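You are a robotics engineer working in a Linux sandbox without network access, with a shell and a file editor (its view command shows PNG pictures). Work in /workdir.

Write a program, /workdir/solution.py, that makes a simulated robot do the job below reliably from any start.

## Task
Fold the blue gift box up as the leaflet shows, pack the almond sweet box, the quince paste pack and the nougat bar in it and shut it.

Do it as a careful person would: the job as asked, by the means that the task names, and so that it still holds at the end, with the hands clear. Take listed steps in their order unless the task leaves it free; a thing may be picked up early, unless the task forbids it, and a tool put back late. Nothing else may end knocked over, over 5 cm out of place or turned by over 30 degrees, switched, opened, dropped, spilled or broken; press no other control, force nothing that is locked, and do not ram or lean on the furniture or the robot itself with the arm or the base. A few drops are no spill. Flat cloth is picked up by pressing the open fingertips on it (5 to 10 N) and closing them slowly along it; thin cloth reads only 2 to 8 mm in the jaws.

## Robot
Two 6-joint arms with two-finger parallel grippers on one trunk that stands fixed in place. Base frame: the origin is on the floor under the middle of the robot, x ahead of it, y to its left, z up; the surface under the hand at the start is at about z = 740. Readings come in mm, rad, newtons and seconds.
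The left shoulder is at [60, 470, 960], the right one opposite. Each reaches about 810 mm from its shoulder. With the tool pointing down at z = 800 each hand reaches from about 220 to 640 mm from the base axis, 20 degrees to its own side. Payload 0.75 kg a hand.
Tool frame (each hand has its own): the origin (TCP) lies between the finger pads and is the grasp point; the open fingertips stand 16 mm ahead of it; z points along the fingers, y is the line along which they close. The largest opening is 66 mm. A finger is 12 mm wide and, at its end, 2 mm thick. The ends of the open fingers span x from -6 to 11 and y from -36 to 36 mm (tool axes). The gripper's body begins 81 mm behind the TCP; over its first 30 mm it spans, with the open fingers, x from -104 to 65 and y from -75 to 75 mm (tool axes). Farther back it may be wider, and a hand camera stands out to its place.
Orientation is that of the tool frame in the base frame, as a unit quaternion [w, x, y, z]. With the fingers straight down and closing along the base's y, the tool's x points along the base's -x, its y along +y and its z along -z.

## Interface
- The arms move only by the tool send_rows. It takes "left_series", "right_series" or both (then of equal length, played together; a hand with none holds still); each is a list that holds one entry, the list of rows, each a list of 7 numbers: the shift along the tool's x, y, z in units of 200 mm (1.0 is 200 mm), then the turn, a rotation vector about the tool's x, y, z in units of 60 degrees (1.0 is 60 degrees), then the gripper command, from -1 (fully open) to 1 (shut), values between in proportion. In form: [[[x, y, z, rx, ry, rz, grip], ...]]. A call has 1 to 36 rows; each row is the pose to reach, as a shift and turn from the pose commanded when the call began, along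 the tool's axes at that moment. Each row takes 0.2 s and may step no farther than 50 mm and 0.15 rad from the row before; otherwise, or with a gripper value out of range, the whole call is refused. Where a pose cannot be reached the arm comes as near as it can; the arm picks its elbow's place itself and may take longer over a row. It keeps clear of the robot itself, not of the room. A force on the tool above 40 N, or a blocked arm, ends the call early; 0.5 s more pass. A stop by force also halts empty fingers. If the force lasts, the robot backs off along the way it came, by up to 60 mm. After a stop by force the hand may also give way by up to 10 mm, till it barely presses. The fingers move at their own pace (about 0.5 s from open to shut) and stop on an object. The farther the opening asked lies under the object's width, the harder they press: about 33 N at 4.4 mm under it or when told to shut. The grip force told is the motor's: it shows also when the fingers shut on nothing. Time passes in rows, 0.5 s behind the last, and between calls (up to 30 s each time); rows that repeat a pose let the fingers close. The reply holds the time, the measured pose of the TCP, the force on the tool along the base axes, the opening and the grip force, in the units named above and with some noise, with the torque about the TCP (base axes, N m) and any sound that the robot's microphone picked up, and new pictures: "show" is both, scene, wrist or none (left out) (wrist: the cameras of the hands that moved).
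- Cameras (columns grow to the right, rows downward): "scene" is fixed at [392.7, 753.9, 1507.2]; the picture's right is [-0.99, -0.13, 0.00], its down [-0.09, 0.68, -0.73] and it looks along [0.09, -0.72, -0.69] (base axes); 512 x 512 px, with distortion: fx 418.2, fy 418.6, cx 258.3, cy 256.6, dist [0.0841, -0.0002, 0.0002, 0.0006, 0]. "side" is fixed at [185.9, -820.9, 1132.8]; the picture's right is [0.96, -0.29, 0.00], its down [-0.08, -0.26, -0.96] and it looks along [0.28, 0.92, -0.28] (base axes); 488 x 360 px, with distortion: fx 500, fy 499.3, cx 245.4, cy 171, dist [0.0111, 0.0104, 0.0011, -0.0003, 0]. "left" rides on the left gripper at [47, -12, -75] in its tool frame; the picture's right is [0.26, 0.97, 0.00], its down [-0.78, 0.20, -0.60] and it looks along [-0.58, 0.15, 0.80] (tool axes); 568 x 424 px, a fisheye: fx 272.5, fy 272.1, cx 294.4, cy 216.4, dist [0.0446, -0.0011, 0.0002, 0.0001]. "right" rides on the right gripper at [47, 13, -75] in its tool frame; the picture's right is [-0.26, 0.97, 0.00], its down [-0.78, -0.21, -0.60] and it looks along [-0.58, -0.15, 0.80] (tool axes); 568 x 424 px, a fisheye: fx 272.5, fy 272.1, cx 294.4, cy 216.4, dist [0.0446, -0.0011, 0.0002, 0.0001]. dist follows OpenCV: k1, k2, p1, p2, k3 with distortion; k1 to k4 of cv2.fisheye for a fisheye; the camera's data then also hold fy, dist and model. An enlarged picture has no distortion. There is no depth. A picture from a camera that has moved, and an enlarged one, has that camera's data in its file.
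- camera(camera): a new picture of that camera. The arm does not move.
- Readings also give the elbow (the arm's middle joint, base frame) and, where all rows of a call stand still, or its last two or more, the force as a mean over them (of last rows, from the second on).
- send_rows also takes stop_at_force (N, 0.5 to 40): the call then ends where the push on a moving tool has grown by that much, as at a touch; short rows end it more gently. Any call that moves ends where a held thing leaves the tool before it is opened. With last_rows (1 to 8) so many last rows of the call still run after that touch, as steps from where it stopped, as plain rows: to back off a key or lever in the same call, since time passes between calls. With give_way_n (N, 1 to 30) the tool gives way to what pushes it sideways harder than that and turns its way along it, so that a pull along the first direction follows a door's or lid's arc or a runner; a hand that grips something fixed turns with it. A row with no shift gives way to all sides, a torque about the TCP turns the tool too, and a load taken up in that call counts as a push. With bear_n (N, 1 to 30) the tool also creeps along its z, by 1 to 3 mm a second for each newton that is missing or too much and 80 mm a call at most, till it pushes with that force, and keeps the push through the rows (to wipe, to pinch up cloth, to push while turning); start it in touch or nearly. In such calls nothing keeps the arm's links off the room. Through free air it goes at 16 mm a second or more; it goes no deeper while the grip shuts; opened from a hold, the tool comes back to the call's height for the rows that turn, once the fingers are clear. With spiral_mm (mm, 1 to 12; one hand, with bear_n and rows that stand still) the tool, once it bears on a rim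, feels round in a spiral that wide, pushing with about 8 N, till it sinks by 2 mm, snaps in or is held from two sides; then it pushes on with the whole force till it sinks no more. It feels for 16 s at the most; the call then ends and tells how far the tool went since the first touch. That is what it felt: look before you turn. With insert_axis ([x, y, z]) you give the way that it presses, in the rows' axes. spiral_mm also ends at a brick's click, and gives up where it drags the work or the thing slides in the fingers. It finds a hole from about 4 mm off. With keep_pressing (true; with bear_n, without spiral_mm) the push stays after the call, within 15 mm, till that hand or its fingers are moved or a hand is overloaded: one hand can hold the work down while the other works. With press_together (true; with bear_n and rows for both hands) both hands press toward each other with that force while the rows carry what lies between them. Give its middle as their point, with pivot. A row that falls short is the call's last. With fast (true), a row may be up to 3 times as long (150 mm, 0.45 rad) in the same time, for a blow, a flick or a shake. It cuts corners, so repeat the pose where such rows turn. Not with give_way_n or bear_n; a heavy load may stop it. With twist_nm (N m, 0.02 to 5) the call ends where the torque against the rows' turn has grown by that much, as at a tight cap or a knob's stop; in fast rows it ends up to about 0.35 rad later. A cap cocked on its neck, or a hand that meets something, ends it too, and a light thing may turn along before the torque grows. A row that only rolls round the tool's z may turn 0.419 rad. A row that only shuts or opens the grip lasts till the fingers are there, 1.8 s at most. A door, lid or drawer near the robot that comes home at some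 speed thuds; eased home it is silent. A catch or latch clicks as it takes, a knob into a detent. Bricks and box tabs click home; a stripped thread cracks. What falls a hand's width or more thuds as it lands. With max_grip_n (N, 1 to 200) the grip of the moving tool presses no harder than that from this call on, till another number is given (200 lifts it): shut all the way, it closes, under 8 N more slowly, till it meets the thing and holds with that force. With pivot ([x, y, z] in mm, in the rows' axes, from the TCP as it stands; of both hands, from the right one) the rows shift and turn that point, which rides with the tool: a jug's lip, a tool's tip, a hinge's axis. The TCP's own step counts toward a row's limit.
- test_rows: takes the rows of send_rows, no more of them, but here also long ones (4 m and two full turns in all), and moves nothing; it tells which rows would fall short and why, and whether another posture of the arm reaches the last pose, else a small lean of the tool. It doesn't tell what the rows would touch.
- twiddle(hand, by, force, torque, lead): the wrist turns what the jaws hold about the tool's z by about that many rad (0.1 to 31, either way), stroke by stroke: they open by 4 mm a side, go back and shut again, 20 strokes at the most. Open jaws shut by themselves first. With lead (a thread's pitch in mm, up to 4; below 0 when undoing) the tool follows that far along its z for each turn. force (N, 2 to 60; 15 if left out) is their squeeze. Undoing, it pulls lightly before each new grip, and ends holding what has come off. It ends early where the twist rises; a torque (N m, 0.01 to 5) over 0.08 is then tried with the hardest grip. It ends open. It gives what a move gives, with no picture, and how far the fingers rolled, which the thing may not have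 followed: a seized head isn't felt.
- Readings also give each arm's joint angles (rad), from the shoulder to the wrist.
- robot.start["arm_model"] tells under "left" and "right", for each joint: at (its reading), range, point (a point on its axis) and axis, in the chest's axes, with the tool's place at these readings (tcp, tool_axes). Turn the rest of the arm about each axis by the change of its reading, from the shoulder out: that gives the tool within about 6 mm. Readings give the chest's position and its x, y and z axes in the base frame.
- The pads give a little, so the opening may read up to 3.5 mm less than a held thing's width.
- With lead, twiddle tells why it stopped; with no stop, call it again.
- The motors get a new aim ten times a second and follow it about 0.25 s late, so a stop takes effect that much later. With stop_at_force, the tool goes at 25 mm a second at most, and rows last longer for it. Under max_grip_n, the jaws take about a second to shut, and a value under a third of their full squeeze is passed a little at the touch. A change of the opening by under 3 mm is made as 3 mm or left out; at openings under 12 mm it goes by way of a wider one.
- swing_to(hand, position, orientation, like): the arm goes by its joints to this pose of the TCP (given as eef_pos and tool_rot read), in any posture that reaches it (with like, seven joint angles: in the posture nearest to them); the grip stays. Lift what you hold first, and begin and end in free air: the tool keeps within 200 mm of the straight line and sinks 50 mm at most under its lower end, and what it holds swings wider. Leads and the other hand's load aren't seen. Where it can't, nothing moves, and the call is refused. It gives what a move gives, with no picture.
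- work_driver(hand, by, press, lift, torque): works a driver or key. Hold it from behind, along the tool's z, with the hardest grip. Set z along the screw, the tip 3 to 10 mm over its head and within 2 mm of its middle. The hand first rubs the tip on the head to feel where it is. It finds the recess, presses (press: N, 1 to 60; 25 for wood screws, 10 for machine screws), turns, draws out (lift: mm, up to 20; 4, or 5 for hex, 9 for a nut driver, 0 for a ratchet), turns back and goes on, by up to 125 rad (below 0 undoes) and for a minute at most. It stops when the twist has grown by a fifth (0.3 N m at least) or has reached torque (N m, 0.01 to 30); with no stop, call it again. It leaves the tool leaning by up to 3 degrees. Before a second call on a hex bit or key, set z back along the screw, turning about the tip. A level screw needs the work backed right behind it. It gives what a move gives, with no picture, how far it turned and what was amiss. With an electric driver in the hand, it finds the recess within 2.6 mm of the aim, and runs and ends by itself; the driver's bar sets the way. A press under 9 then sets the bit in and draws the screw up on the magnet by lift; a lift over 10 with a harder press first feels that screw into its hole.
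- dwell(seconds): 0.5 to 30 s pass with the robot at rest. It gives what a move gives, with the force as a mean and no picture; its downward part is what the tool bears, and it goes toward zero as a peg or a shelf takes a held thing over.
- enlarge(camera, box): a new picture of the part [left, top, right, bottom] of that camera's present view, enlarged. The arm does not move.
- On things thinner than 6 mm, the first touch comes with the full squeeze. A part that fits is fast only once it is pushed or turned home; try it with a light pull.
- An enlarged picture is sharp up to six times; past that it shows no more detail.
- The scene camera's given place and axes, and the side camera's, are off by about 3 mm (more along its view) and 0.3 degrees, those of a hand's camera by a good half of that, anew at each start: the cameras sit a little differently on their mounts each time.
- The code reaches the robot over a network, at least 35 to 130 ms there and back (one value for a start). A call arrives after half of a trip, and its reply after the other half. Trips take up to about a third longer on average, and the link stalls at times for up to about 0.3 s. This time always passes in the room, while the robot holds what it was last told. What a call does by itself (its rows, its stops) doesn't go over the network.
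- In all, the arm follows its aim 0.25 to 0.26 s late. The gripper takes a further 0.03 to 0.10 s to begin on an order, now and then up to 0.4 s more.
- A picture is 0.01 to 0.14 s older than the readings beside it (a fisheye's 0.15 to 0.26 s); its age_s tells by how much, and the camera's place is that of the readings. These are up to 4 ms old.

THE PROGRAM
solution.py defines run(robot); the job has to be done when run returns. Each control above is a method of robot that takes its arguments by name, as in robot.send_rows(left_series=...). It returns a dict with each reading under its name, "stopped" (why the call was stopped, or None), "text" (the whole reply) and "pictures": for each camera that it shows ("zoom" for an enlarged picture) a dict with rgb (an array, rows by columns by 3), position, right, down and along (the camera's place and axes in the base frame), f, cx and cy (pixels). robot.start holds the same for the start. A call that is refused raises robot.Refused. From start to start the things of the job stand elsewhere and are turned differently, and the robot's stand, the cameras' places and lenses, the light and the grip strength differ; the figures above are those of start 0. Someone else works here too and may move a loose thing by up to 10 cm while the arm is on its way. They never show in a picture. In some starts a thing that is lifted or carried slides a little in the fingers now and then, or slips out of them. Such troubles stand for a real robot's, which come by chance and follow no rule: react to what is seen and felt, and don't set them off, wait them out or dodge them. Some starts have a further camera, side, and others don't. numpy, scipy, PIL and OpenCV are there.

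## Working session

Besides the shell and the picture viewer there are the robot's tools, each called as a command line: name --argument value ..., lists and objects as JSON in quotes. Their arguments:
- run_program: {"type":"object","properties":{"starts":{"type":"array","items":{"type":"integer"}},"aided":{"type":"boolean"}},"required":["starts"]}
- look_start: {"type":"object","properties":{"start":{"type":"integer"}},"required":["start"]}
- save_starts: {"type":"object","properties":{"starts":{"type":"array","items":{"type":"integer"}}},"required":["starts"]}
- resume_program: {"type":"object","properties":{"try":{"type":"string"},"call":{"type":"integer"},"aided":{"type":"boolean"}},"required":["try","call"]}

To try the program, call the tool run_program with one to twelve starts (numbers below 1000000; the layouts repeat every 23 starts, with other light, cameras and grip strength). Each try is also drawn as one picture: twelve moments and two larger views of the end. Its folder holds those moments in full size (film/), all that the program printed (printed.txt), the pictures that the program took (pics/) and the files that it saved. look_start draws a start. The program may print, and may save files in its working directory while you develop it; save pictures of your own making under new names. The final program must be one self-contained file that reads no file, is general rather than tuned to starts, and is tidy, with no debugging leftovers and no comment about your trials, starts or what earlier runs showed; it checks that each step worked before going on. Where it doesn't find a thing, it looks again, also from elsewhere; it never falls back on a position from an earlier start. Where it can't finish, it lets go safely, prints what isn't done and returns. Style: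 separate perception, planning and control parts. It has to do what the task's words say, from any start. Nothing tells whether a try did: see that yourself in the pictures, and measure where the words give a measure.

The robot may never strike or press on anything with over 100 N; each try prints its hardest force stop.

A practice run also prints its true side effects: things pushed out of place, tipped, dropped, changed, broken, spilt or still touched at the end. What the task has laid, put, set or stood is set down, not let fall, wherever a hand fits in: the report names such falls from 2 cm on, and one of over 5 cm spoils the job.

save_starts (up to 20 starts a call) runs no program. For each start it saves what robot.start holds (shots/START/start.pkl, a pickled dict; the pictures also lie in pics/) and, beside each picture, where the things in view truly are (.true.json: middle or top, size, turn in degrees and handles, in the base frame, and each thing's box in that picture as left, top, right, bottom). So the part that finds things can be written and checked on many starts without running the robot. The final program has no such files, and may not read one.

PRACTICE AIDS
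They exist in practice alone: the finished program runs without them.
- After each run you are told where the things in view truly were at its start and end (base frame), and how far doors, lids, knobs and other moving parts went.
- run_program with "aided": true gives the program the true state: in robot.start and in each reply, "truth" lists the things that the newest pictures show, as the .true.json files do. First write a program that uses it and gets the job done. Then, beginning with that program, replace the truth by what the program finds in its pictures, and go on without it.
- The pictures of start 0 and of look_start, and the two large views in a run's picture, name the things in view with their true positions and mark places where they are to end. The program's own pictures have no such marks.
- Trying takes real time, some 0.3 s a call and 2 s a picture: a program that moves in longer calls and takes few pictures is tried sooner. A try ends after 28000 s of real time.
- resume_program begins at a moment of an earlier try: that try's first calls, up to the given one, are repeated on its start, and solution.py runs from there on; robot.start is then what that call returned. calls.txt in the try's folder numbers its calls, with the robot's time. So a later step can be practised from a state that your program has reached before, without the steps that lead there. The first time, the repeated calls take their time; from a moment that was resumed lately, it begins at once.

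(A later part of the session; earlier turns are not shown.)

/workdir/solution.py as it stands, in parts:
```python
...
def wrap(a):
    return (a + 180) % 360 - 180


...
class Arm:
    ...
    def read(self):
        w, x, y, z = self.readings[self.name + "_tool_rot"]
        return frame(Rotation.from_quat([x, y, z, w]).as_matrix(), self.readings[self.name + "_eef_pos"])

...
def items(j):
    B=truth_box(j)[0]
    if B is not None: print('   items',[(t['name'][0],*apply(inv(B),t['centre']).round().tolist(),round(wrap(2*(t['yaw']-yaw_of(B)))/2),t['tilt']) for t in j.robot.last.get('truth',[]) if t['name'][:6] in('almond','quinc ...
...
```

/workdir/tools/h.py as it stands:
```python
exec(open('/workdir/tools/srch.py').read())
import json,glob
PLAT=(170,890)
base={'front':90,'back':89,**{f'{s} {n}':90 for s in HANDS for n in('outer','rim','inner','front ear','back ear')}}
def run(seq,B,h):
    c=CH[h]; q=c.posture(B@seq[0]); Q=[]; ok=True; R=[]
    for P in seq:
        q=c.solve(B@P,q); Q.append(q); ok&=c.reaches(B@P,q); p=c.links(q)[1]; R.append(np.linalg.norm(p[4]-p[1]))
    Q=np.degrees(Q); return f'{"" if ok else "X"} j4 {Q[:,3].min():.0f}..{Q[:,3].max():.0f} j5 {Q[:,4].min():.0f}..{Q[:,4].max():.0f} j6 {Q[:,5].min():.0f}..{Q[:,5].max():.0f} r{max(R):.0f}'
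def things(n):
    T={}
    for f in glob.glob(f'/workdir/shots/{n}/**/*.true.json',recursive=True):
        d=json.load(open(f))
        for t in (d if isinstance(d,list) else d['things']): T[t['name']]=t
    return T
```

```bash
cd /workdir && for r in 033 038 039; do echo "--- $r"; sed -n '/^def experiment/,$p' runs/${r}_start0/solution.py | cut -c1-260; cut -c1-170 runs/${r}_start0/printed.txt | head -60; done; cat tools/lib.py
```

```text
--- 033
def experiment(j):
    L,R=j.left,j.right
    trace('pry')
    j.drag(L,(176,95),-90,[on_table(345,265,0)]); sync(j)
    j.pry(L,'left inner',0,62,flip=1); sync(j)
    j.pry(L,'right inner',0,62,flip=-1); sync(j); shot(j,c=(0,-150,0),r=100); save(j,'flaps')
    trace()
    j.drag(L,(176,95),-90,[on_table(345,265,30),on_table(374,168,96)]); sync(j)
    trace('pry','take_lid','bend_back','push_panel')
    j.pry(L,'front',30,62.8,flip=-1); sync(j)
    j.pry(L,'tuck',0,56.4,flip=1); sync(j); save(j,'pried')
    if min(j.angles.get('front',0),j.angles.get('tuck',0))<6: return
    j.hold(R,j.reaching(R,[-30,0,CARD])); j.take_lid(); save(j,'grip')
    if L.gap<1.5: return
    j.bend_back(); j.let_go(R); j.park(R); sync(j); save(j,'back')
    j.raise_front(); j.park(R); dataset(j,'front'); save(j,'front')
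#55 pry:13 l [  4.4 191.5   1.4] F [-3  2 24] g66 dB [0 0 0]  
   tips [ 0.6 -4.4  1.3] [66.5 -4.4 -1.4]
#56 pry:16 l [  4.3 190.1   1.5] F [ 3  1 17] g61 dB [0 1 0]  
#57 pry:18 l [  4.7 188.8  10.8] F [-5  4 26] g61 dB [1 1 0]  LI=17
#58 pry:19 l [  5.2 176.5  27.4] F [-6  4 30] g59 dB [1 1 0]  LI=56
#59 pry:20 l [  4.5 188.5  14.8] F [ 0  0 15] g58 dB [1 1 0]  LI=26 LR=-2
#60 pry:21 l [  4.5 191.2  16.1] F [ 2 -1  4] g65 dB [1 1 0]  LI=22
#65 pry:13 l [   0.2 -190.3    1.7] F [-2  4 27] g66 dB [ 0 -1  1]  
   tips [-0.6  0.3  1.6] [65.3  0.1 -1.2]
#66 pry:16 l [   0.2 -188.8    2.1] F [ 2 -7 14] g61 dB [ 0 -1  0]  
#67 pry:18 l [  -0.3 -186.5   11.4] F [ 3 -8 17] g61 dB [1 0 0]  RI=14 RR=3
#68 pry:19 l [   1.1 -176.3   27.5] F [ 0  1 31] g59 dB [1 0 0]  RI=56
#69 pry:20 l [   2.  -186.3   14.6] F [-2  2 20] g59 dB [-2 -1  1]  RI=26
#70 pry:21 l [   1.2 -189.4   15.9] F [-2  4  9] g65 dB [-2 -1  1]  RI=23
== saved flaps at call 72 t=128.8
#80 pry:13 l [-88.1  28.8   1.9] F [-1  0 31] g66 dB [0 0 0]  LI=22
   tips [-1.3  1.3  1.8] [64.6  1.1 -1. ]
#81 pry:16 l [-88.1  28.8   1.8] F [-2  0 28] g65 dB [0 0 0]  LI=22
#82 pry:18 l [-86.2  29.1  11.6] F [-5 -4 19] g63 dB [0 0 0]  front=18 LI=22
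#83 pry:19 l [-74.9  28.5  28.5] F [-1 -3 28] g62 dB [0 0 0]  front=55 LI=22
#84 pry:20 l [-86.4  27.1  15.4] F [ 5  3 22] g60 dB [0 0 0]  front=24 LI=22
#85 pry:21 l [-89.3  27.5  16.7] F [ 3  1 11] g66 dB [0 0 0]  front=20 LI=22
#90 pry:13 l [259.1  -4.4   1.3] F [-1  1 22] g61 dB [0 0 0]  
   tips [-1.5 -4.5  1.2] [59.8 -4.4 -1.6]
#91 pry:16 l [258.6  -4.2   1.5] F [ 3 -1 12] g58 dB [ 2 -1  0]  
#92 pry:18 l [258.   -4.6  10.5] F [ 3  0 22] g57 dB [ 2 -1  0]  tuck=18
#93 pry:19 l [246.5  -4.9  26. ] F [ 3  3 28] g55 dB [ 2 -1  0]  tuck=56
#94 pry:20 l [257.9  -4.1  14.3] F [-1 -5 12] g54 dB [ 1 -1  0]  tuck=25
#95 pry:21 l [262.3  -3.8  16. ] F [ 0 -3  3] g65 dB [0 0 0]  tuck=23
== saved pried at call 96 t=178.4
#102 take_lid:10 l [252.2   0.1  23.6] F [ 2 -3 -3] g56 dB [ 4 -1  0]  front=20 tuck=23
#103 take_lid:11 l [227.5  -1.8 102.5] F [ 1 -3 -4] g56 dB [ 4 -1  0]  back=13 front=20 lid=10 tuck=27
#104 take_lid:12 l [191.5  -5.2  77.8] F [0 3 2] g56 dB [ 4 -1  0]  back=14 front=20 lid=10 tuck=25
#105 take_lid:13 l [201.5  -5.4  53.7] F [1 3 4] g2 dB [ 4 -2  0]  back=15 front=20 lid=9 tuck=9
== saved grip at call 105 t=201.6
#106 bend_back:5 l [83.3 -5.6 89.2] F [10  4  7] g2 dB [ 4 -1  0]  back=142 front=20 lid=-108 RBE=-14 tuck=8
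#107 bend_back:8 l [144.4  -4.4 106.6] F [-2  2  1] g2 dB [ 4 -1  0]  back=84 front=20 lid=-55 RBE=-4 tuck=7
#109 bend_back:10 l [238.   -2.3 140.1] F [-2  4  1] g24 dB [ 4 -1  0]  back=63 front=20 LBE=-4 lid=-48 RBE=-4 tuck=12
== saved back at call 111 t=222.2
#119 push_panel:3 r [-84.8  26.5  25.6] F [-6  2  3] g66 dB [0 0 0]  back=62 front=20 lid=-48 RBE=-4 RI=23
#120 push_panel:3 r [-69.7  26.4  53.1] F [-5  1 -3] g66 dB [0 0 0]  back=62 front=41 lid=-48 RBE=-4 RI=23
#121 push_panel:3 r [-6.3 22.8 42.5] F [-23   5  14] g40 dB [ 2  0 -1]  back=62 front=143 LBE=-4 LFE=-16 RBE=-4 RFE=-16 RI=23
#122 push_panel:3 r [-74.5  27.4  96. ] F [ 7 -2 -4] g39 dB [ 2  0 -1]  back=62 front=73 LFE=-6 lid=-48 RBE=-4 RFE=-6 RI=23
#135 DATA front l [ 78.5   6.7 207.9] F [ 3  5 -1] g66 dB [0 0 0]  back=62 front=73 LBE=-4 LFE=-6 lid=-48 RBE=-4 tuck=12
== saved front at call 135 t=273.0
--- 038
def experiment(j):
    L,R=j.left,j.right
    trace('swing_lid','fold_ear','lift_flap','through','roll_flap')
    j.drag(L,(176,95),-90,[on_table(380,160,90)]); sync(j)
    j.raise_front(); sync(j); say(j,R,'front')
    j.carry(L,on_table(385,105,90)); sync(j); j.park(L); save(j,'front')
    j.raise_back(); say(j,L,'back'); sync(j); save(j,'walls')
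    j.carry(L,on_table(370,225,168)); say(j,L,'carried'); sync(j); j.park(L); save(j,'carried')
    j.hold(R,pressing([-10,60,CARD],40,88,-45))
    j.fold_ear('right','back'); j.fold_ear('right','front'); sync(j); shot(j); save(j,'ears')
    j.lift_flap('right'); sync(j); save(j,'lifted')
    j.roll_flap('right'); shot(j); save(j,'rolled')
    at=j.box@for_hand('right',crease("left outer", {}, -5))
    def P(*k): return j.box@for_hand('right',crease("left outer", {}, -5)@astride(*k))
    L.move(P(2.5,19,0,13),gap=13,stay=2); say(j,L,'g13')
    L.move(P(2.5,18,0,10),gap=0,stay=5); say(j,L,'pinch'); j.wait(8); say(j,L,'wait'); shot(j); save(j,'pinched')
    L.jaws(40); say(j,L,'open'); j.let_go(L); say(j,L,'gone'); shot(j)
#111 front r [-561.3   53.4  279.7] F [ 1  0 -2] g66 dB [0 0 0]  front=95 RFE=-39 tuck=23
== saved front at call 117 t=244.4
#128 swing_lid:4 l [101.3  -6.4 136.9] F [ 6  2 11] g2 dB [2 0 1]  back=97 front=94 LFE=-39 lid=-42 tuck=8
#131 swing_lid:4 l [ 14.5  -5.7 135.2] F [2 1 8] g2 dB [1 3 1]  back=135 front=94 LFE=-39 lid=-45 RFE=-39 tuck=8
#132 swing_lid:4 l [-18.2  -6.8 124.3] F [ 3  1 26] g2 dB [2 3 1]  back=143 front=94 LBE=-11 LFE=-39 lid=-36 RBE=-11 RFE=-39 tuck=2
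#134 swing_lid:4 l [ 95.5   0.6 145.5] F [-4 -5 -1] g2 dB [ 6  9 -1]  back=93 front=94 LBE=-41 lid=-27 RBE=-41 RFE=-39 tuck=8
#135 swing_lid:4 l [ 32.9   3.9 134.4] F [5 5 1] g2 dB [44 13 -1]  back=131 front=94 LBE=-41 LFE=-39 lid=-23 RBE=-41 RFE=-39 tuck=9
#137 swing_lid:4 l [ 78.7   0.8 150.4] F [-4 -4 -2] g2 dB [25  8 -1] t1 back=108 front=94 LBE=-41 lid=-29 RBE=-41 RFE=-39 tuck=7
#139 back l [ 96.4  -0.6 246.5] F [ 0 -1 -3] g30 dB [23  7 -1]  back=94 front=94 LBE=-41 LFE=-39 lid=-28 RBE=-41 RFE=-39 tuck=11
== saved walls at call 139 t=324.4
#144 carried l [-49.1  35.2 113.4] F [ 0  0 -3] g30 dB [-2 -4  0]  back=89 front=93 LBE=-41 LFE=-39 lid=-28 RFE=-39 tuck=11
== saved carried at call 145 t=339.6
   ! 147 right hand out of reach, approached as far as the arm can: row 7 (row 7: joint 2 at its end (1 is at the shoulder); short by 7.0 mm and 0.017 rad)
#150 fold_ear:8 l [  31.9 -114.5   22.1] F [4 0 2] g0 dB [ 1 -3  1]  back=84 front=93 LBE=-41 LFE=-39 RBE=-44 RFE=-39 RI=23
#151 fold_ear:9 l [ 28.6 -55.8  15.5] F [-5  0 -4] g0 dB [ 1 -3  1]  back=84 front=93 LBE=-41 LFE=-39 RBE=-44 RFE=-39
#153 fold_ear:11 l [  -1.5 -141.3   75.5] F [ 0  1 -4] g0 dB [ 1 -3  1]  back=84 front=93 LBE=-41 LFE=-39 RBE=-44 RFE=-39 RI=23
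#155 fold_ear:8 l [ -40.  -120.8   21.1] F [-9 -3 -3] g0 dB [ 1 -3  1] t1 back=84 front=108 LBE=-41 LFE=-39 LI=22 RFE=17 RI=23 RO=-4 RR=2
#156 fold_ear:9 l [-38.6 -64.3  20.9] F [-1 -5  5] g0 dB [11 -1  7] t2 back=84 front=117 LBE=-41 LFE=-41 LI=22 LO=2 RFE=15 RI=23 RO=-6 RR=4
#158 fold_ear:11 l [ -13.5 -142.    63.7] F [ 1  0 -4] g0 dB [20  0 12]  back=84 front=95 LBE=-41 LFE=-39 LI=22 RFE=4 RI=23
== saved ears at call 159 t=399.8
#163 lift_flap:11 l [  -4.8 -177.3   28.7] F [-3 -3 -4] g66 dB [0 0 0]  back=84 front=95 LBE=-41 LFE=-39 LI=22 RFE=4 RI=23
#164 lift_flap:13 l [  -7.7 -144.    97. ] F [-4 -2 -3] g66 dB [0 0 0]  back=84 front=89 LBE=-41 LFE=-39 RFE=4 RI=25
#165 lift_flap:13 l [ -8.  -32.3 101.3] F [ 4 -2  1] g50 dB [0 0 0]  back=84 front=89 LBE=-41 LFE=-39 LI=22 lid=-29 RBE=-43 RFE=4
#166 lift_flap:15 l [  -9.1 -192.4   99.1] F [3 1 1] g66 dB [0 0 0]  back=84 front=89 LBE=-41 LFE=-39 LI=22 RFE=4 RI=25
== saved lifted at call 166 t=420.4
#167 through:2 l [  -9.2 -207.9   49.4] F [3 2 3] g66 dB [0 0 0]  back=84 front=89 LBE=-41 LFE=-39 LI=22 RFE=4 RI=25
#168 through:2 l [ -5.8 -90.3  72.9] F [-4 -1 -4] g66 dB [0 0 0]  back=84 front=88 LBE=-41 LFE=-39 RBE=-43 RFE=3 RI=133 RR=8
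#169 through:2 l [ -8.7 -66.8  63.6] F [ 3 -1 -1] g52 dB [0 0 0]  back=84 front=88 LBE=-41 LFE=-39 RBE=-43 RFE=3 RI=68
#170 through:2 l [ -6.8 -67.3  53.7] F [ 4 -3  0] g49 dB [0 0 0]  back=84 front=88 LBE=-41 LFE=-39 RBE=-43 RFE=3 RI=68 RR=2
#171 through:2 l [ -4.9 -72.2  35. ] F [1 0 2] g39 dB [0 0 0]  back=84 front=88 LBE=-41 LFE=-39 RBE=-43 RFE=3 RI=68 RR=2
#172 through:2 l [ -8.1 -76.4  25.3] F [0 1 2] g28 dB [0 0 0]  back=84 front=88 LBE=-41 LFE=-39 RBE=-43 RFE=3 RI=68 RR=2
#173 through:2 l [ -8.2 -80.1  21. ] F [-1  1  2] g18 dB [0 0 0]  back=84 front=88 LBE=-41 LFE=-39 RBE=-43 RFE=3 RI=68 RR=2
== saved rolled at call 174 t=436.4
#175 g13 l [ -7.6 -84.7  19.7] F [-4  3 -2] g13 dB [0 0 0]  back=84 front=88 LBE=-41 LFE=-39 RBE=-43 RFE=3 RI=68 RR=2
#176 pinch l [ -7.6 -85.5  19.5] F [-1  1  0] g0 dB [0 0 0]  back=84 front=88 LBE=-41 LFE=-39 RBE=-43 RFE=3 RI=68 RR=2
#177 wait l [ -7.3 -86.   19.5] F [-1  1 -1] g0 dB [0 0 0]  back=84 front=88 LBE=-41 LFE=-39 RBE=-43 RFE=3 RI=68 RR=2
== saved pinched at call 178 t=448.1
#179 open l [ -7.6 -86.6  19.7] F [-2  1 -1] g40 dB [0 0 0]  back=84 front=88 LBE=-41 LFE=-39 RBE=-43 RFE=3 RI=68 RR=2
#180 gone l [ -6.8 -86.  120.9] F [ 0  0 -3] g40 dB [0 0 0]  back=84 front=88 LBE=-41 LFE=-39 LI=22 lid=-29 RFE=3 RI=68
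--- 039
def experiment(j):
    L,R=j.left,j.right
    trace('lift_flap','through','roll_flap')
    j.angles.update({f'{s} {w} ear':-41 for s in HANDS for w in('front','back')})
    j.carry(L,on_table(368,218,158)); sync(j); j.park(L); save(j,'carried')
    j.hold(R,pressing([-10,64,CARD],38,92,25))
    j.fold_ear('right','back'); j.fold_ear('right','front'); sync(j); say(j,L,'ears'); shot(j,'scene'); save(j,'ears')
    j.lift_flap('right'); sync(j); save(j,'lifted')
    j.roll_flap('right'); shot(j,'scene'); save(j,'rolled')
    def P(*k): return j.box@for_hand('right',crease("left outer", {}, -5)@astride(*k))
    L.move(P(2.5,19,0,13),gap=13,stay=2); say(j,L,'g13')
    L.move(P(2.5,18,0,10),gap=0,stay=5); say(j,L,'pinch'); j.wait(8); say(j,L,'wait'); shot(j,'scene'); save(j,'pinched')
    L.jaws(40); say(j,L,'open'); j.let_go(L); say(j,L,'gone'); shot(j,'scene')
== saved carried at call 151 t=354.5
#156 through:2 l [  19.5 -124.9   16.4] F [ 1  0 -4] g62 dB [ 0 -2  0]  back=89 front=93 LBE=-41 LFE=-39 RBE=14 RFE=-39 RI=23
#157 through:2 l [   4.9 -122.3   11.1] F [ 8 -1  8] g47 dB [ 0 -2  0]  back=92 RBE=44
#158 through:2 l [  3.8 -93.2  12.9] F [ 4 -1  4] g19 dB [ 0 -2  0]  RBE=16
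#159 through:2 l [ 28.  -49.5  16.2] F [-4  0 -4] g0 dB [ 0 -2  0]  
#164 through:2 l [ -31.9 -125.9   15.5] F [-6 -2 -4] g37 dB [ 0 -2  0]  front=90 RFE=9
#165 through:2 l [ -11.5 -117.7   14.1] F [-7 -2 -4] g32 dB [ 0 -2  0]  front=91 RFE=47
#166 through:2 l [ -5.5 -91.6  16.5] F [-4 -3 -4] g18 dB [ 0 -2  0]  RFE=90
#167 through:2 l [-34.  -53.   18.4] F [5 0 3] g0 dB [ 0 -3  0]  front=86 LI=22 RFE=151
#170 ears l [ -14.5 -138.3   72.8] F [ 0  0 -4] g0 dB [0 0 0]  RFE=91
== saved ears at call 171 t=420.3
#175 lift_flap:11 l [  -7.6 -177.2   28.9] F [-5 -2 -4] g66 dB [0 0 0]  
#176 lift_flap:13 l [  -6.4 -142.5   97.9] F [-6 -2 -3] g66 dB [0 0 0]  back=81 RI=25
#177 lift_flap:13 l [ -6.9 -31.7  99.7] F [-2  0  0] g50 dB [0 0 0]  lid=-28
#178 lift_flap:15 l [  -8.4 -193.2   97.5] F [5 2 2] g66 dB [0 0 0]  
== saved lifted at call 178 t=438.5
#179 through:2 l [  -9.3 -207.6   49.8] F [4 3 3] g66 dB [0 0 0]  
#180 through:2 l [  -9.  -128.2   70.5] F [ -3 -23  -4] g66 dB [0 0 0]  RI=96 RO=5 RR=16
   stop 181 stopped in row 3 (left hand): the arm was blocked (hand on something outside); the command
#181 through:2 l [  -8.6 -127.8   73.5] F [5 0 2] g61 dB [0 1 0] t2 back=83 LO=2 RI=94
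#182 through:2 l [ -8.1 -67.1  52.3] F [ 5 -2  2] g47 dB [ 1 74 -1]  RI=73 RO=3 RR=9
#183 through:2 l [ -6.4 -71.3  36.3] F [-1  0  2] g40 dB [ 1 74  0]  RO=0
#184 through:2 l [ -8.6 -76.3  25.4] F [0 1 2] g28 dB [ 1 74  0]  
#185 through:2 l [ -7.3 -80.6  21.7] F [0 0 2] g19 dB [ 1 74  0]  
== saved rolled at call 186 t=454.0
#187 g13 l [ -7.  -83.8  20.7] F [ 0 -1  2] g13 dB [ 1 74  0]  
#188 pinch l [ -7.1 -84.4  20.4] F [0 1 4] g2 dB [ 1 74  0]  RI=79
#189 wait l [ -7.  -84.5  19.9] F [0 0 4] g2 dB [ 1 74  0]  
== saved pinched at call 190 t=465.7
#191 open l [ -6.9 -85.   19.9] F [0 0 0] g40 dB [ 1 74  0]  RI=61 RR=7
#192 gone l [ -7.8 -86.  120.2] F [ 0  0 -3] g40 dB [ 1 74  0]  RI=53
"""exec the parts into one namespace + clearance model (dev only)"""
import os,pickle
for _f in ('geo','see','track','arm','plan'):
    if os.path.exists(f'/workdir/src/{_f}.py'): exec(compile(open(f'/workdir/src/{_f}.py').read(),_f,'exec'))
np.set_printoptions(precision=1,suppress=True,linewidth=200)
ST=pickle.load(open('/workdir/shots/0/start.pkl','rb'))
CH={h:Chain(ST['arm_model'][h],np.array([0,0,960.])) for h in HANDS}
def _box(x,y,z,d=6):
    g=[np.linspace(a,b,max(2,int((b-a)/d)+1)) for a,b in(x,y,z)]; P=np.stack(np.meshgrid(*g),-1).reshape(-1,3)
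    return P[((P==P.min(0))|(P==P.max(0))).any(1)]
def _finger():
    P=[]
    for z in np.arange(16,-73,-3.):
        w=np.interp(z,[-72,-48,16],[27,27,6]); t=np.interp(z,[-72,-35,16],[25,24,1.8])
        c=np.interp(z,[-48,16],[0,2.6])
        for x in np.linspace(-w,w,max(3,int(w/2))): P+=[(x+c,0,z),(x+c,t,z)]
        for y in np.linspace(0,t,max(2,int(t/4))): P+=[(w+c,y,z),(c-w,y,z)]
    return np.array(P)
_F=_finger(); _a=np.linspace(0,6.28,20)
_W=np.array([(36*np.cos(a),36*np.sin(a),z) for a in _a for z in np.arange(-96,-240,-10)])
def parts(gap,hand):
    s=SIDE[hand]; cy=(-25,0) if s>0 else (0,25)
    return {'f+':_F+[0,gap/2,0],'f-':_F*[1,-1,1]-[0,gap/2,0],'rail':_box((-22,22),(-76,76),(-96,-72)),'cam':_box((35,58),cy,(-95,-72)),'hous':_box((-125,-70),(-22,22),(-135,-90)),'wrist':_W}
def poly_d(o,P):
    a=o; b=np.roll(o,-1,0); d=b-a; t=np.clip(((P[:,None]-a)*d).sum(-1)/np.maximum((d*d).sum(-1),1e-9),0,1)
    dist=np.linalg.norm(P[:,None]-a-t[...,None]*d,axis=-1).min(1)
    c=((a[:,1]>P[:,None,1])!=(b[:,1]>P[:,None,1]))&(P[:,None,0]<a[:,0]+(P[:,None,1]-a[:,1])*d[:,0]/np.where(d[:,1]==0,1e-9,d[:,1]))
    return np.where(c.sum(1)%2==1,0,dist)
def short(n): return ''.join(w[0] for w in n.split()).upper() if ' ' in n else n
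def clear(hand,P,gap,angles,B,other=None,lim=12):
    """P in box frame. other=(hand,P,gap)"""
    out=[]; F=fold(angles); W=B@P; q=CH[hand].posture(W); ok=CH[hand].reaches(W,q); pts=CH[hand].links(q)[1]
    G={k:apply(P,v) for k,v in parts(gap,hand).items()}
    G['fore']=apply(inv(B),np.array([pts[2]*s+pts[4]*(1-s) for s in np.linspace(0,1,15)]))
    for k,X in G.items():
        r=32 if k=='fore' else 0
        if X[:,2].min()-r<lim: out.append('%s/table %.0f'%(k,X[:,2].min()-r))
        Xw=apply(B,X); d=np.linalg.norm(np.stack([np.maximum(Xw[:,0]-PLAT[0],0),np.maximum(Xw[:,2]-PLAT[1],0)]),axis=0).min()-r
        if d<25: out.append('%s/plat %.0f'%(k,d))
        for n,(_,_,_,o) in PANELS.items():
            L=apply(inv(F[n]),X); near=(np.abs(L[:,2]-1.5)<lim+2+r)&(L[:,:2]>o.min(0)-lim-r).all(1)&(L[:,:2]<o.max(0)+lim+r).all(1)
            if near.any():
                L=L[near]; d=np.hypot(poly_d(o,L[:,:2]),L[:,2]-1.5).min()-1.5-r
                if d<lim and (np.abs(F[n]-np.eye(4)).max()>1e-6): out.append('%s/%s %.0f'%(k,short(n),d))
    if other:
        from scipy.spatial import cKDTree
        for k2,v in parts(other[2],other[0]).items():
            t=cKDTree(apply(other[1],v))
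            for k,X in G.items():
                d=t.query(X)[0].min()-(32 if k=='fore' else 0)
                if d<30: out.append('%s/O%s %.0f'%(k,k2,d))
    return ('' if ok else 'UNREACH ')+'q%s r%.0f '%(np.degrees(q).round().astype(int),np.linalg.norm(pts[4]-pts[1]))+' '.join(out)
PLAT=(150,890)
```

```bash
cd /workdir && cat runs/017_start0/printed.txt | cut -c1-220 | head; sed -n '/^def experiment/,$p' runs/017_start0/solution.py | cut -c1-200; cut -c1-200 runs/016_start7/printed.txt | head -8; for r in 051 052 053 059; do echo "--- $r"; cut -c1-150 runs/${r}_start0/printed.txt | head -42; done; python3 - <<'E'
exec(open('/workdir/tools/h.py').read())
for n in range(23):
    T=things(n)
    if n==0: print([k for k in T if 'blue' not in k]); print(ST.keys())
    b=T['blue gift box']; print(n,np.round(b['centre'][:2]),round(wrap(b['yaw']+90)),[(k[:7],np.round(t.get('centre',t.get('top',[0,0]))[:2]).tolist(),t.get('size'),t.get('yaw')) for k,t in T.items() if 'leaflet' in k or 'board' in k])
E
```

```text
views 14 [4.  2.5 0.8 3.2 1.5 2.5 1.2 1.9 1.4 3.2 4.  1.6 4.4 2.9] [374.7 131.9] 0.4
truth [377. 130.] 0.6
left [-0.7 -0.2  0.2  0.6  1.1 -2.2] [-0.1  2.1 -1.7]
right [-1.  -0.5  0.4  2.3  0.8  3.1] [-0.2 -1.  -1.9]
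== saved survey at call 47 t=78.8
#48 above r [-29.1 -41.5   9.2] F [-5 -8  5] g0 dB [0 1 0]  
#49 press r [-24.6 -34.6   8.8] F [-5 -9 12] g0 dB [ 5  8 -1]  
#51 above l [188.5 136.6   6.9] F [ 8  0 -4] g66 dB [0 0 0]  
#52 down l [187.8 137.2   1.7] F [-8  2  6] g66 dB [0 1 0]  
#53 in l [192.4 132.6   2.1] F [-7  3  3] g66 dB [ 1  1 -1]  
def experiment(j):
    if STATE is None:
        j.survey(); B,_=truth_box(j); j.G=j.box@inv(B); note('truth',B[:2,3],yaw_of(B))
        for a in j.arms.values(): print(a.name,np.degrees(a.offset),a.mount[:3,3])
        save(j,'survey')
    L,R=j.left,j.right
    P=j.at(R,tool_at([-30,40,3],leaning(30,-8),[1,0,0]))
    R.travel(frame(pos=[0,0,60])@P,then=[frame(pos=[0,0,5])@P],gap=0); say(j,R,'above')
    R.press(12); say(j,R,'press'); sync(j)
    C=j.box@crease('left wing',{},186)
    def O(r,a,lean=45,dz=0): return frame(pos=[0,0,dz])@C@lifting(r,a,lean)
    L.travel(O(60,0,dz=50),then=[O(60,0,dz=8)]); L.settle(); say(j,L,'above',1)
    L.move(O(59,0,dz=0),step=4,free=False); say(j,L,'down',1)
    L.move(O(48,0,dz=0),step=3,free=False); say(j,L,'in',1)
    save(j,'in')
    for r,a in((47,5),(46,12),(43,25),(36,40)):
        L.move(O(r,a),step=3,free=False); say(j,L,f'{a}',1)
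    shot(j,c=(120,50,30))
    L.move([C@lifting(r,45,45,g) for r,g in((30,66),(25,50),(25,34),(25,18),(25,3))],gap=[66,50,34,18,0],stay=3,free=False); say(j,L,'grip')
    save(j,'grip')
    for th,al,w in((15,15,52),(35,35,60),(60,35,65),(80,35,70),(100,35,70),(120,35,70),(140,35,70)):
        A={'back':th,'lid':al-th,'left wing':w}
        if L.move(j.box@crease('left wing',A,186)@lifting(25,w,90-w,3),step=8,free=False): break
        say(j,L,f'{th}/{al-th}')
    shot(j,c=(50,50,50)); save(j,'over')
    for th,al,w in((115,35,70),(90,35,70)):
        A={'back':th,'lid':al-th,'left wing':w}
        L.move(j.box@crease('left wing',A,186)@lifting(25,w,90-w,3),step=8,free=False); say(j,L,f'{th}/{al-th}')
    L.jaws(66); L.move(L.goal@frame(pos=[0,0,-60])); say(j,L,'free'); shot(j,c=(50,50,50))
views 12 worst 15.0 [390.9 229.5] 11.6
truth [398. 234.] 11.0
left [ 0.5 -0.5  0.5  0.9  0.8  0.7] [-0.1 -1.3 -1. ]
right [-0.  -2.8  3.3  4.2 -3.9  0.3] [-0.6  3.4 -2.5]
== saved survey at call 33 t=62.5
#35 above l [-0.2 48.6 12.7] F [2 0 2] g0 dB [0 0 0]  
#36 down 6 l [ 0.7 50.6  4. ] F [-6  5 23] g0 dB [0 0 0]  
#40 above l [ 0.3 70.  12.5] F [-3  2 -1] g0 dB [0 0 0]  
--- 051
   ! 201 heard: click, click
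#202 clicked l [ -6.1 -87.3  86.4] F [ 0  1 -3] g0 dB [0 0 0]  front=88 LBE=-41 LFE=-39 RBE=90 RFE=90 RI=86 RO=90 RR=95
[ 28.   26.2 110.4  -0.6  42.3   7.2]
[  54.1   42.1   79.5   -0.6   57.3 -137.5]
#210 turned l [ -8.  -85.1  30. ] F [ 4 -4 -2] g8 dB [ 0 -1  0]  back=88 lid=-28
== saved turned at call 214 t=539.0
[ 65.1  53.3  62.8  10.4  31.3 155.2]
#219 held r [-56.6 -28.1  41.3] F [ 2  5 14] g2 dB [-1  0  0]  front=90 RR=93
#227 ear l [  2.7 138.7  74.7] F [ 5  0 -5] g0 dB [ 3 -2 -2]  LBE=85 LI=22
#235 ears l [-13.6 141.4  73.1] F [-1  0 -4] g0 dB [-1  0  0]  LFE=91
== saved ears2 at call 235 t=603.6
#241 lifted l [  1.8 192.7  97. ] F [-4 -1  2] g66 dB [0 0 0]  LI=28 LO=41
#247 creased l [ -6.5 155.7  92.4] F [-1  0  2] g0 dB [0 0 0]  LO=51 LR=52
#252 rolled l [ 7.6 87.9 67.9] F [-1 -1 -4] g26 dB [-2  2  1]  LBE=89 LI=49 LO=81 LR=65
#257 clicked l [-4.3 87.3 87.1] F [ 0 -1 -3] g0 dB [-2  1  1]  LBE=86 LI=44 LO=51 LR=57
== saved tray at call 263 t=687.1
--- 052
#248 creased l [ -5.7 155.3  91.2] F [0 0 1] g0 dB [0 0 0]  front=90 LFE=91 LI=28 LO=51 LR=52 RBE=90 RFE=90 RI=86 RO=90 RR=93
== saved creased2 at call 248 t=642.1
#250 (58, 37, 65, 66) l [ -3.8 130.4  66.6] F [ 4  1 -4] g66 dB [0 0 0]  LBE=85
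#251 (16, 43, 65, 66) l [-2.1 92.7 74.3] F [ 5  1 -4] g66 dB [0 0 0]  LBE=87 LO=69
#252 (4, 50, 40, 58) l [-0.9 71.  69.4] F [ 4  0 -4] g58 dB [0 0 0]  LBE=89 LO=87
#253 (2.5, 55, 15, 52) l [ 9.  67.4 62.6] F [ 5  0 -3] g52 dB [0 0 0]  LI=32 LR=64
#254 (2.5, 52, 0, 48) l [11.1 65.7 58.1] F [-4  3  3] g50 dB [0 0 0]  back=88 LI=36 LO=90 LR=72
#256 (2.5, 43, 0, 44) l [10.7 68.9 45.5] F [0 1 2] g46 dB [0 0 0]  LI=42 LR=83
#257 (2.5, 35, 0, 40) l [10.6 71.1 39. ] F [1 0 4] g38 dB [0 0 0]  LI=46 LR=90
#258 (2.5, 22, 0, 28) l [10.4 76.5 25.6] F [2 0 6] g28 dB [0 0 0]  LI=57 LR=99
#260 (2.5, 18, 0, 16) l [10.5 79.4 25.1] F [-5  0 18] g21 dB [ 0 -1 -1]  LI=70 LR=93
#261 pinch l [11.1 80.4 25.2] F [-8 -1 19] g20 dB [ 0 -1 -1]  LI=80 LR=86
#261  r [-55.2 -28.3  40.7] F [ 1  1 13] g2 dB [ 0 -1 -1]  
--- 053
#250 (2.5, 52, 0, 51) l [ 9.4 66.7 55.9] F [-4  3  3] g52 dB [0 0 0]  back=88 front=90 LBE=89 LFE=91 LI=37 LO=88 LR=74 RI=86 RO=90 RR=93
#251 (2.5, 35, 0, 50) l [11.8 66.1 38.2] F [2 0 3] g50 dB [0 0 0]  LI=43 LO=90 LR=85 RBE=90
#252 (2.5, 15, 0, 34) l [ 8.5 75.5 16.6] F [1 0 4] g34 dB [ 0 -1 -1]  LI=57 LR=99
   stop 253 row 3 (left hand): the held thing left the tool; the commanded p
#255 (3.5, 16, -3, 24) l [ 9.2 79.3 16.6] F [ 3 -3 -2] g24 dB [ 0 -1 -1]  LI=80 LR=86
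   stop 256 row 3 (left hand): the held thing left the tool; the commanded p
   ! 257 heard: click, click
#258 (4.5, 17.5, -5, 14) l [ 9.4 85.7 18.7] F [ 3 -2  0] g14 dB [ 1  0 -1]  LI=99 LR=80
#259 pinch l [ 9.3 87.1 18.6] F [ 3 -2  0] g8 dB [ 1  0 -1]  LI=101
#260 loose l [ 8.8 85.4 16.9] F [ 5 -2 -4] g13 dB [ 1  0 -1]  
#261 up l [11.4 86.5 79.3] F [ 0  0 -4] g26 dB [ 1  0 -1]  
#266 clicked l [-3.9 85.4 86.7] F [ 0  0 -4] g0 dB [ 1  1 -1]  LI=85 LR=95
== saved tray at call 271 t=698.1
--- 059
#291 almond r [  1.5 -32.3 115.5] F [ 0 -1 -3] g50 dB [0 0 0]  back=89 front=90 LI=85 LO=90 LR=95 lid=-29 RI=86 RO=90 RR=93 tuck=11
   items [('a', 3.0, -41.0, 12.0, 1, 0), ('q', -88.0, -342.0, 21.0, 0, 0), ('n', -97.0, -264.0, 22.0, 10, 0)]
#303 quince r [  2.   36.6 111.6] F [ 0  0 -4] g44 dB [0 0 0]  LBE=90 LFE=90
   items [('a', 3.0, -41.0, 12.0, 1, 0), ('q', 4.0, 46.0, 12.0, 1, 0), ('n', -97.0, -264.0, 22.0, 10, 0)]
#306 pack:6 r [ -86.  -258.1   79.7] F [-1  0 -3] g30 dB [0 0 0]  
#310 pack:10 r [13.1  0.8 32.3] F [ 0 -1  2] g30 dB [0 0 0]  
#313 pack:12 r [14.1  2.2 14.6] F [-10  -5   2] g30 dB [0 0 0]  
#315 pack:14 r [  1.3   3.5 109.4] F [ 1  0 -4] g35 dB [0 0 0]  
#315 nougat r [  1.3   3.5 109.4] F [ 1  0 -4] g35 dB [0 0 0]  
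   items [('a', 4.0, -47.0, 12.0, 0, 0), ('q', 3.0, 51.0, 12.0, 0, 0), ('n', 5.0, 4.0, 13.0, 1, 0)]
   items [('a', 4.0, -47.0, 12.0, 0, 0), ('q', 3.0, 51.0, 12.0, 0, 0), ('n', 5.0, 4.0, 13.0, 1, 0)]
== saved packed at call 317 t=787.6
#343 held r [ 79.6 -36.6 130.3] F [-1 -4  2] g16 dB [-1  2  1]  lid=-25 RW=164
#345 wing r [  80.4 -147.4  153.8] F [ 5  4 -3] g64 dB [-1  2  1]  RW=95
#359 start l [ 53.3 114.1 173.8] F [ 4 -2  0] g30 dB [1 0 0]  LW=52
#367 tuck l [ 77.2  96.5 204.8] F [ 5 -2 -2] g30 dB [14 -5  1]  tuck=44
#372 held l [ 78.5  33.6 132.7] F [ 1  1 -1] g13 dB [ 0 -1 -1]  LR=93 LW=168 lid=-20
#374 wing l [ 81.  146.9 154.8] F [ 0  0 -4] g64 dB [ 0 -1 -1]  LW=100
== saved wings at call 377 t=975.5
#379 shut_lid:12 l [ 76.   -0.5 185.8] F [ 7 -5  3] g50 dB [0 0 0]  lid=-5 RW=93 tuck=54
#380 shut_lid:12 l [ 24.2  -4.7 156.9] F [ 3 -3  6] g45 dB [ 4 -3  2]  lid=20 tuck=86
#381 shut_lid:12 l [ 21.5  -5.8 152.1] F [ 5 -6  3] g33 dB [18 -4  1]  lid=27
#382 shut_lid:12 l [-13.8  -1.2 118.5] F [-1  0  4] g33 dB [24 -1 -1]  lid=56 tuck=62
#383 shut_lid:12 l [-23.9   0.1 102.5] F [ 1 -4  0] g32 dB [25  0 -1]  lid=66 tuck=58
#384 shut_lid:12 l [-30.6  -0.3  86.2] F [ 1 -1  4] g32 dB [25  0 -1]  lid=73
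#385 shut_lid:12 l [-42.4  -1.9  84.7] F [ 1 -2 -2] g60 dB [25  0 -2]  tuck=47
#386 shut_lid:12 l [-47.3  -8.9  75.9] F [-7 13 27] g60 dB [26 -7 -2]  lid=79
#388 shut_lid:14 l [-56.9   0.2  92.9] F [ 0  1 -2] g60 dB [22 -3 -3]  lid=71 tuck=38
#389 end l [-57.2  -1.7  95.6] F [ 0 -1 -3] g60 dB [22 -3 -3]  lid=70
#391 end l [-34.8 303.7 281.7] F [1 0 0] g66 dB [23 -1 -3]  back=91 lid=53
['almond sweet box', 'quince paste pack', 'nougat bar']
dict_keys(['stopped', 'text', 'time_s', 'left_eef_pos', 'left_tool_rot', 'left_wrist_force', 'left_moment', 'left_finger_gap', 'left_grasp_force', 'left_joint angles', 'left_elbow', 'right_eef_pos', 'right_tool_rot', 'right_wrist_force', 'right_moment', 'right_finger_gap', 'right_grasp_force', 'right_joint angles', 'right_elbow', 'chest position', 'chest axes', 'pictures', 'arm_model'])
0 [377. 130.] 0 []
1 [344. 244.] 10 []
2 [387. 148.] -36 [('sweets ', [370.0, -254.0], [150.0, 260.0, 12.0], 15.0)]
3 [328. 274.] 20 [('sweets ', [356.0, -147.0], [150.0, 260.0, 12.0], -21.0)]
4 [343. 133.] -37 [('sweets ', [542.0, -284.0], [150.0, 260.0, 12.0], 99.0)]
5 [415. 146.] 13 [('sweets ', [426.0, -244.0], [150.0, 260.0, 12.0], -5.0)]
6 [430. 238.] 13 [('sweets ', [441.0, -101.0], [150.0, 260.0, 12.0], 75.0)]
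7 [398. 234.] 11 []
8 [290. 206.] 19 [('sweets ', [365.0, -187.0], [150.0, 260.0, 12.0], -39.0)]
9 [333.  51.] 24 [('sweets ', [466.0, -342.0], [150.0, 260.0, 12.0], 96.0)]
10 [304. 183.] 23 [('sweets ', [320.0, -188.0], [150.0, 260.0, 12.0], 177.0)]
11 [317. 205.] -15 [('sweets ', [451.0, -181.0], [150.0, 260.0, 12.0], 108.0)]
12 [402. 135.] 19 []
13 [296.  82.] -15 [('sweets ', [415.0, -302.0], [150.0, 260.0, 12.0], -57.0)]
14 [313.  25.] -7 []
15 [306. 134.] -10 [('sweets ', [351.0, -237.0], [150.0, 260.0, 12.0], -178.0)]
16 [373. 126.] 31 [('sweets ', [391.0, -243.0], [150.0, 260.0, 12.0], 4.0)]
17 [379. 237.] 10 [('sweets ', [424.0, -187.0], [150.0, 260.0, 12.0], -56.0)]
18 [346. 144.] 3 [('sweets ', [531.0, -216.0], [150.0, 260.0, 12.0], 52.0)]
19 [354. 156.] 7 [('sweets ', [387.0, -216.0], [150.0, 260.0, 12.0], -106.0)]
20 [385.  37.] 64 [('sweets ', [399.0, -281.0], [150.0, 260.0, 12.0], -108.0)]
21 [316. 220.] -32 [('sweets ', [423.0, -155.0], [150.0, 260.0, 12.0], -77.0)]
22 [345. 209.] 37 []
```

```bash
cd /workdir && mkdir -p old/ctx8 && cp src/*.py old/ctx8/ && python3 - <<'E'
exec(open('/workdir/tools/h.py').read())
T=things(2); print([t for k,t in T.items() if 'sweets' in k or 'almond' in k]); print(T['blue gift box']); print(ST['text'][:600])
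for n in (0,1,7,12): print(n,len(glob.glob(f'shots/{n}/**/*.true.json',recursive=True)),[k for k in things(n) if 'blue' not in k])
E
cat tools/layouts.py | head -30; ls view pics | head -30
```

```text
[{'name': 'almond sweet box', 'centre': [348.0, -175.0, 761.0], 'size': [80.0, 45.0, 18.0], 'yaw': 18.0, 'tilt': 0, 'foot_top_z': [752.0, 770.0], 'box': [95, 75, 150, 139]}, {'name': 'sweets board', 'centre': [370.0, -254.0, 746.0], 'size': [150.0, 260.0, 12.0], 'yaw': 15.0, 'tilt': 0, 'foot_top_z': [740.0, 752.0], 'box': [20, 48, 175, 164]}]
{'name': 'blue gift box', 'centre': [387.0, 148.0, 741.0], 'size': [176.0, 113.0, 3.0], 'yaw': -126.0, 'tilt': 0, 'foot_top_z': [740.0, 743.0], 'box': [255, 91, 378, 208]}
time_s: 0.0
left_eef_pos: [325.3, 137.8, 997.0]
left_tool_rot: [-0.007, 0.001, 1.0, 0.008]
left_wrist_force: [-0.5, 0.5, 0.7]
left_moment: [-0.02, -0.02, 0.01]
left_finger_gap: 66.0
left_grasp_force: 0.0
left_joint angles: [0.897, 0.251, 0.0, 1.45, 0.002, 1.463, 0.894]
left_elbow: [142.1, 367.1, 1235.9]
right_eef_pos: [357.1, -217.1, 1060.6]
right_tool_rot: [-0.008, -0.002, 1.0, -0.007]
right_wrist_force: [-0.3, 0.1, -0.9]
right_moment: [0.04, -0.01, 0.05]
right_finger_gap: 66.0
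right_grasp_force: 0.1
right_joint angles: [0.705, 0.119, 0.0, 1.421, 0.0, 1.625, 0.702]
right_elbow: [132.0, -408.9
0 4 ['almond sweet box', 'quince paste pack', 'nougat bar']
1 4 ['almond sweet box', 'quince paste pack', 'nougat bar']
7 4 ['almond sweet box', 'quince paste pack', 'nougat bar']
12 4 ['almond sweet box', 'quince paste pack', 'nougat bar']
import sys,pickle; sys.path.insert(0,'src')
from geo import *
ims=[]
for s in range(23):
    st=pickle.load(open(f'shots/{s}/start.pkl','rb')); p=Picture(st['pictures']['scene'])
    X,Y=np.meshgrid(np.arange(950,50,-3.),np.arange(650,-500,-3.),indexing='ij')
    px=p.project(np.stack([X,Y,0*X+740],-1)); im=p.sample(p.rgb,px)[...,::-1].copy(); im[~p.holds(px,0)]=0
    for x in(200,400,600,800): cv2.line(im,(0,(950-x)//3),(8,(950-x)//3),(0,255,255))
    cv2.line(im,(650//3,0),(650//3,300),(0,255,255))
    cv2.putText(im,str(s)+(' S' if 'side' in st['pictures'] else ''),(5,20),0,.7,(0,255,0),2); ims.append(im)
ims.append(0*ims[0]); ims.append(0*ims[0])
cv2.imwrite('view/a.png',np.vstack([np.hstack(ims[i:i+5]) for i in range(0,25,5)]))
pics:

view:
a.png
b.png
calib0.pkl
fit_015_start0_left_0.png
fit_015_start0_left_9.png
fit_015_start0_right_0.png
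fit_015_start0_right_9.png
fit_015_start18_left_0.png
fit_015_start18_left_9.png
fit_015_start18_right_0.png
fit_015_start18_right_9.png
rect_raw.png
```

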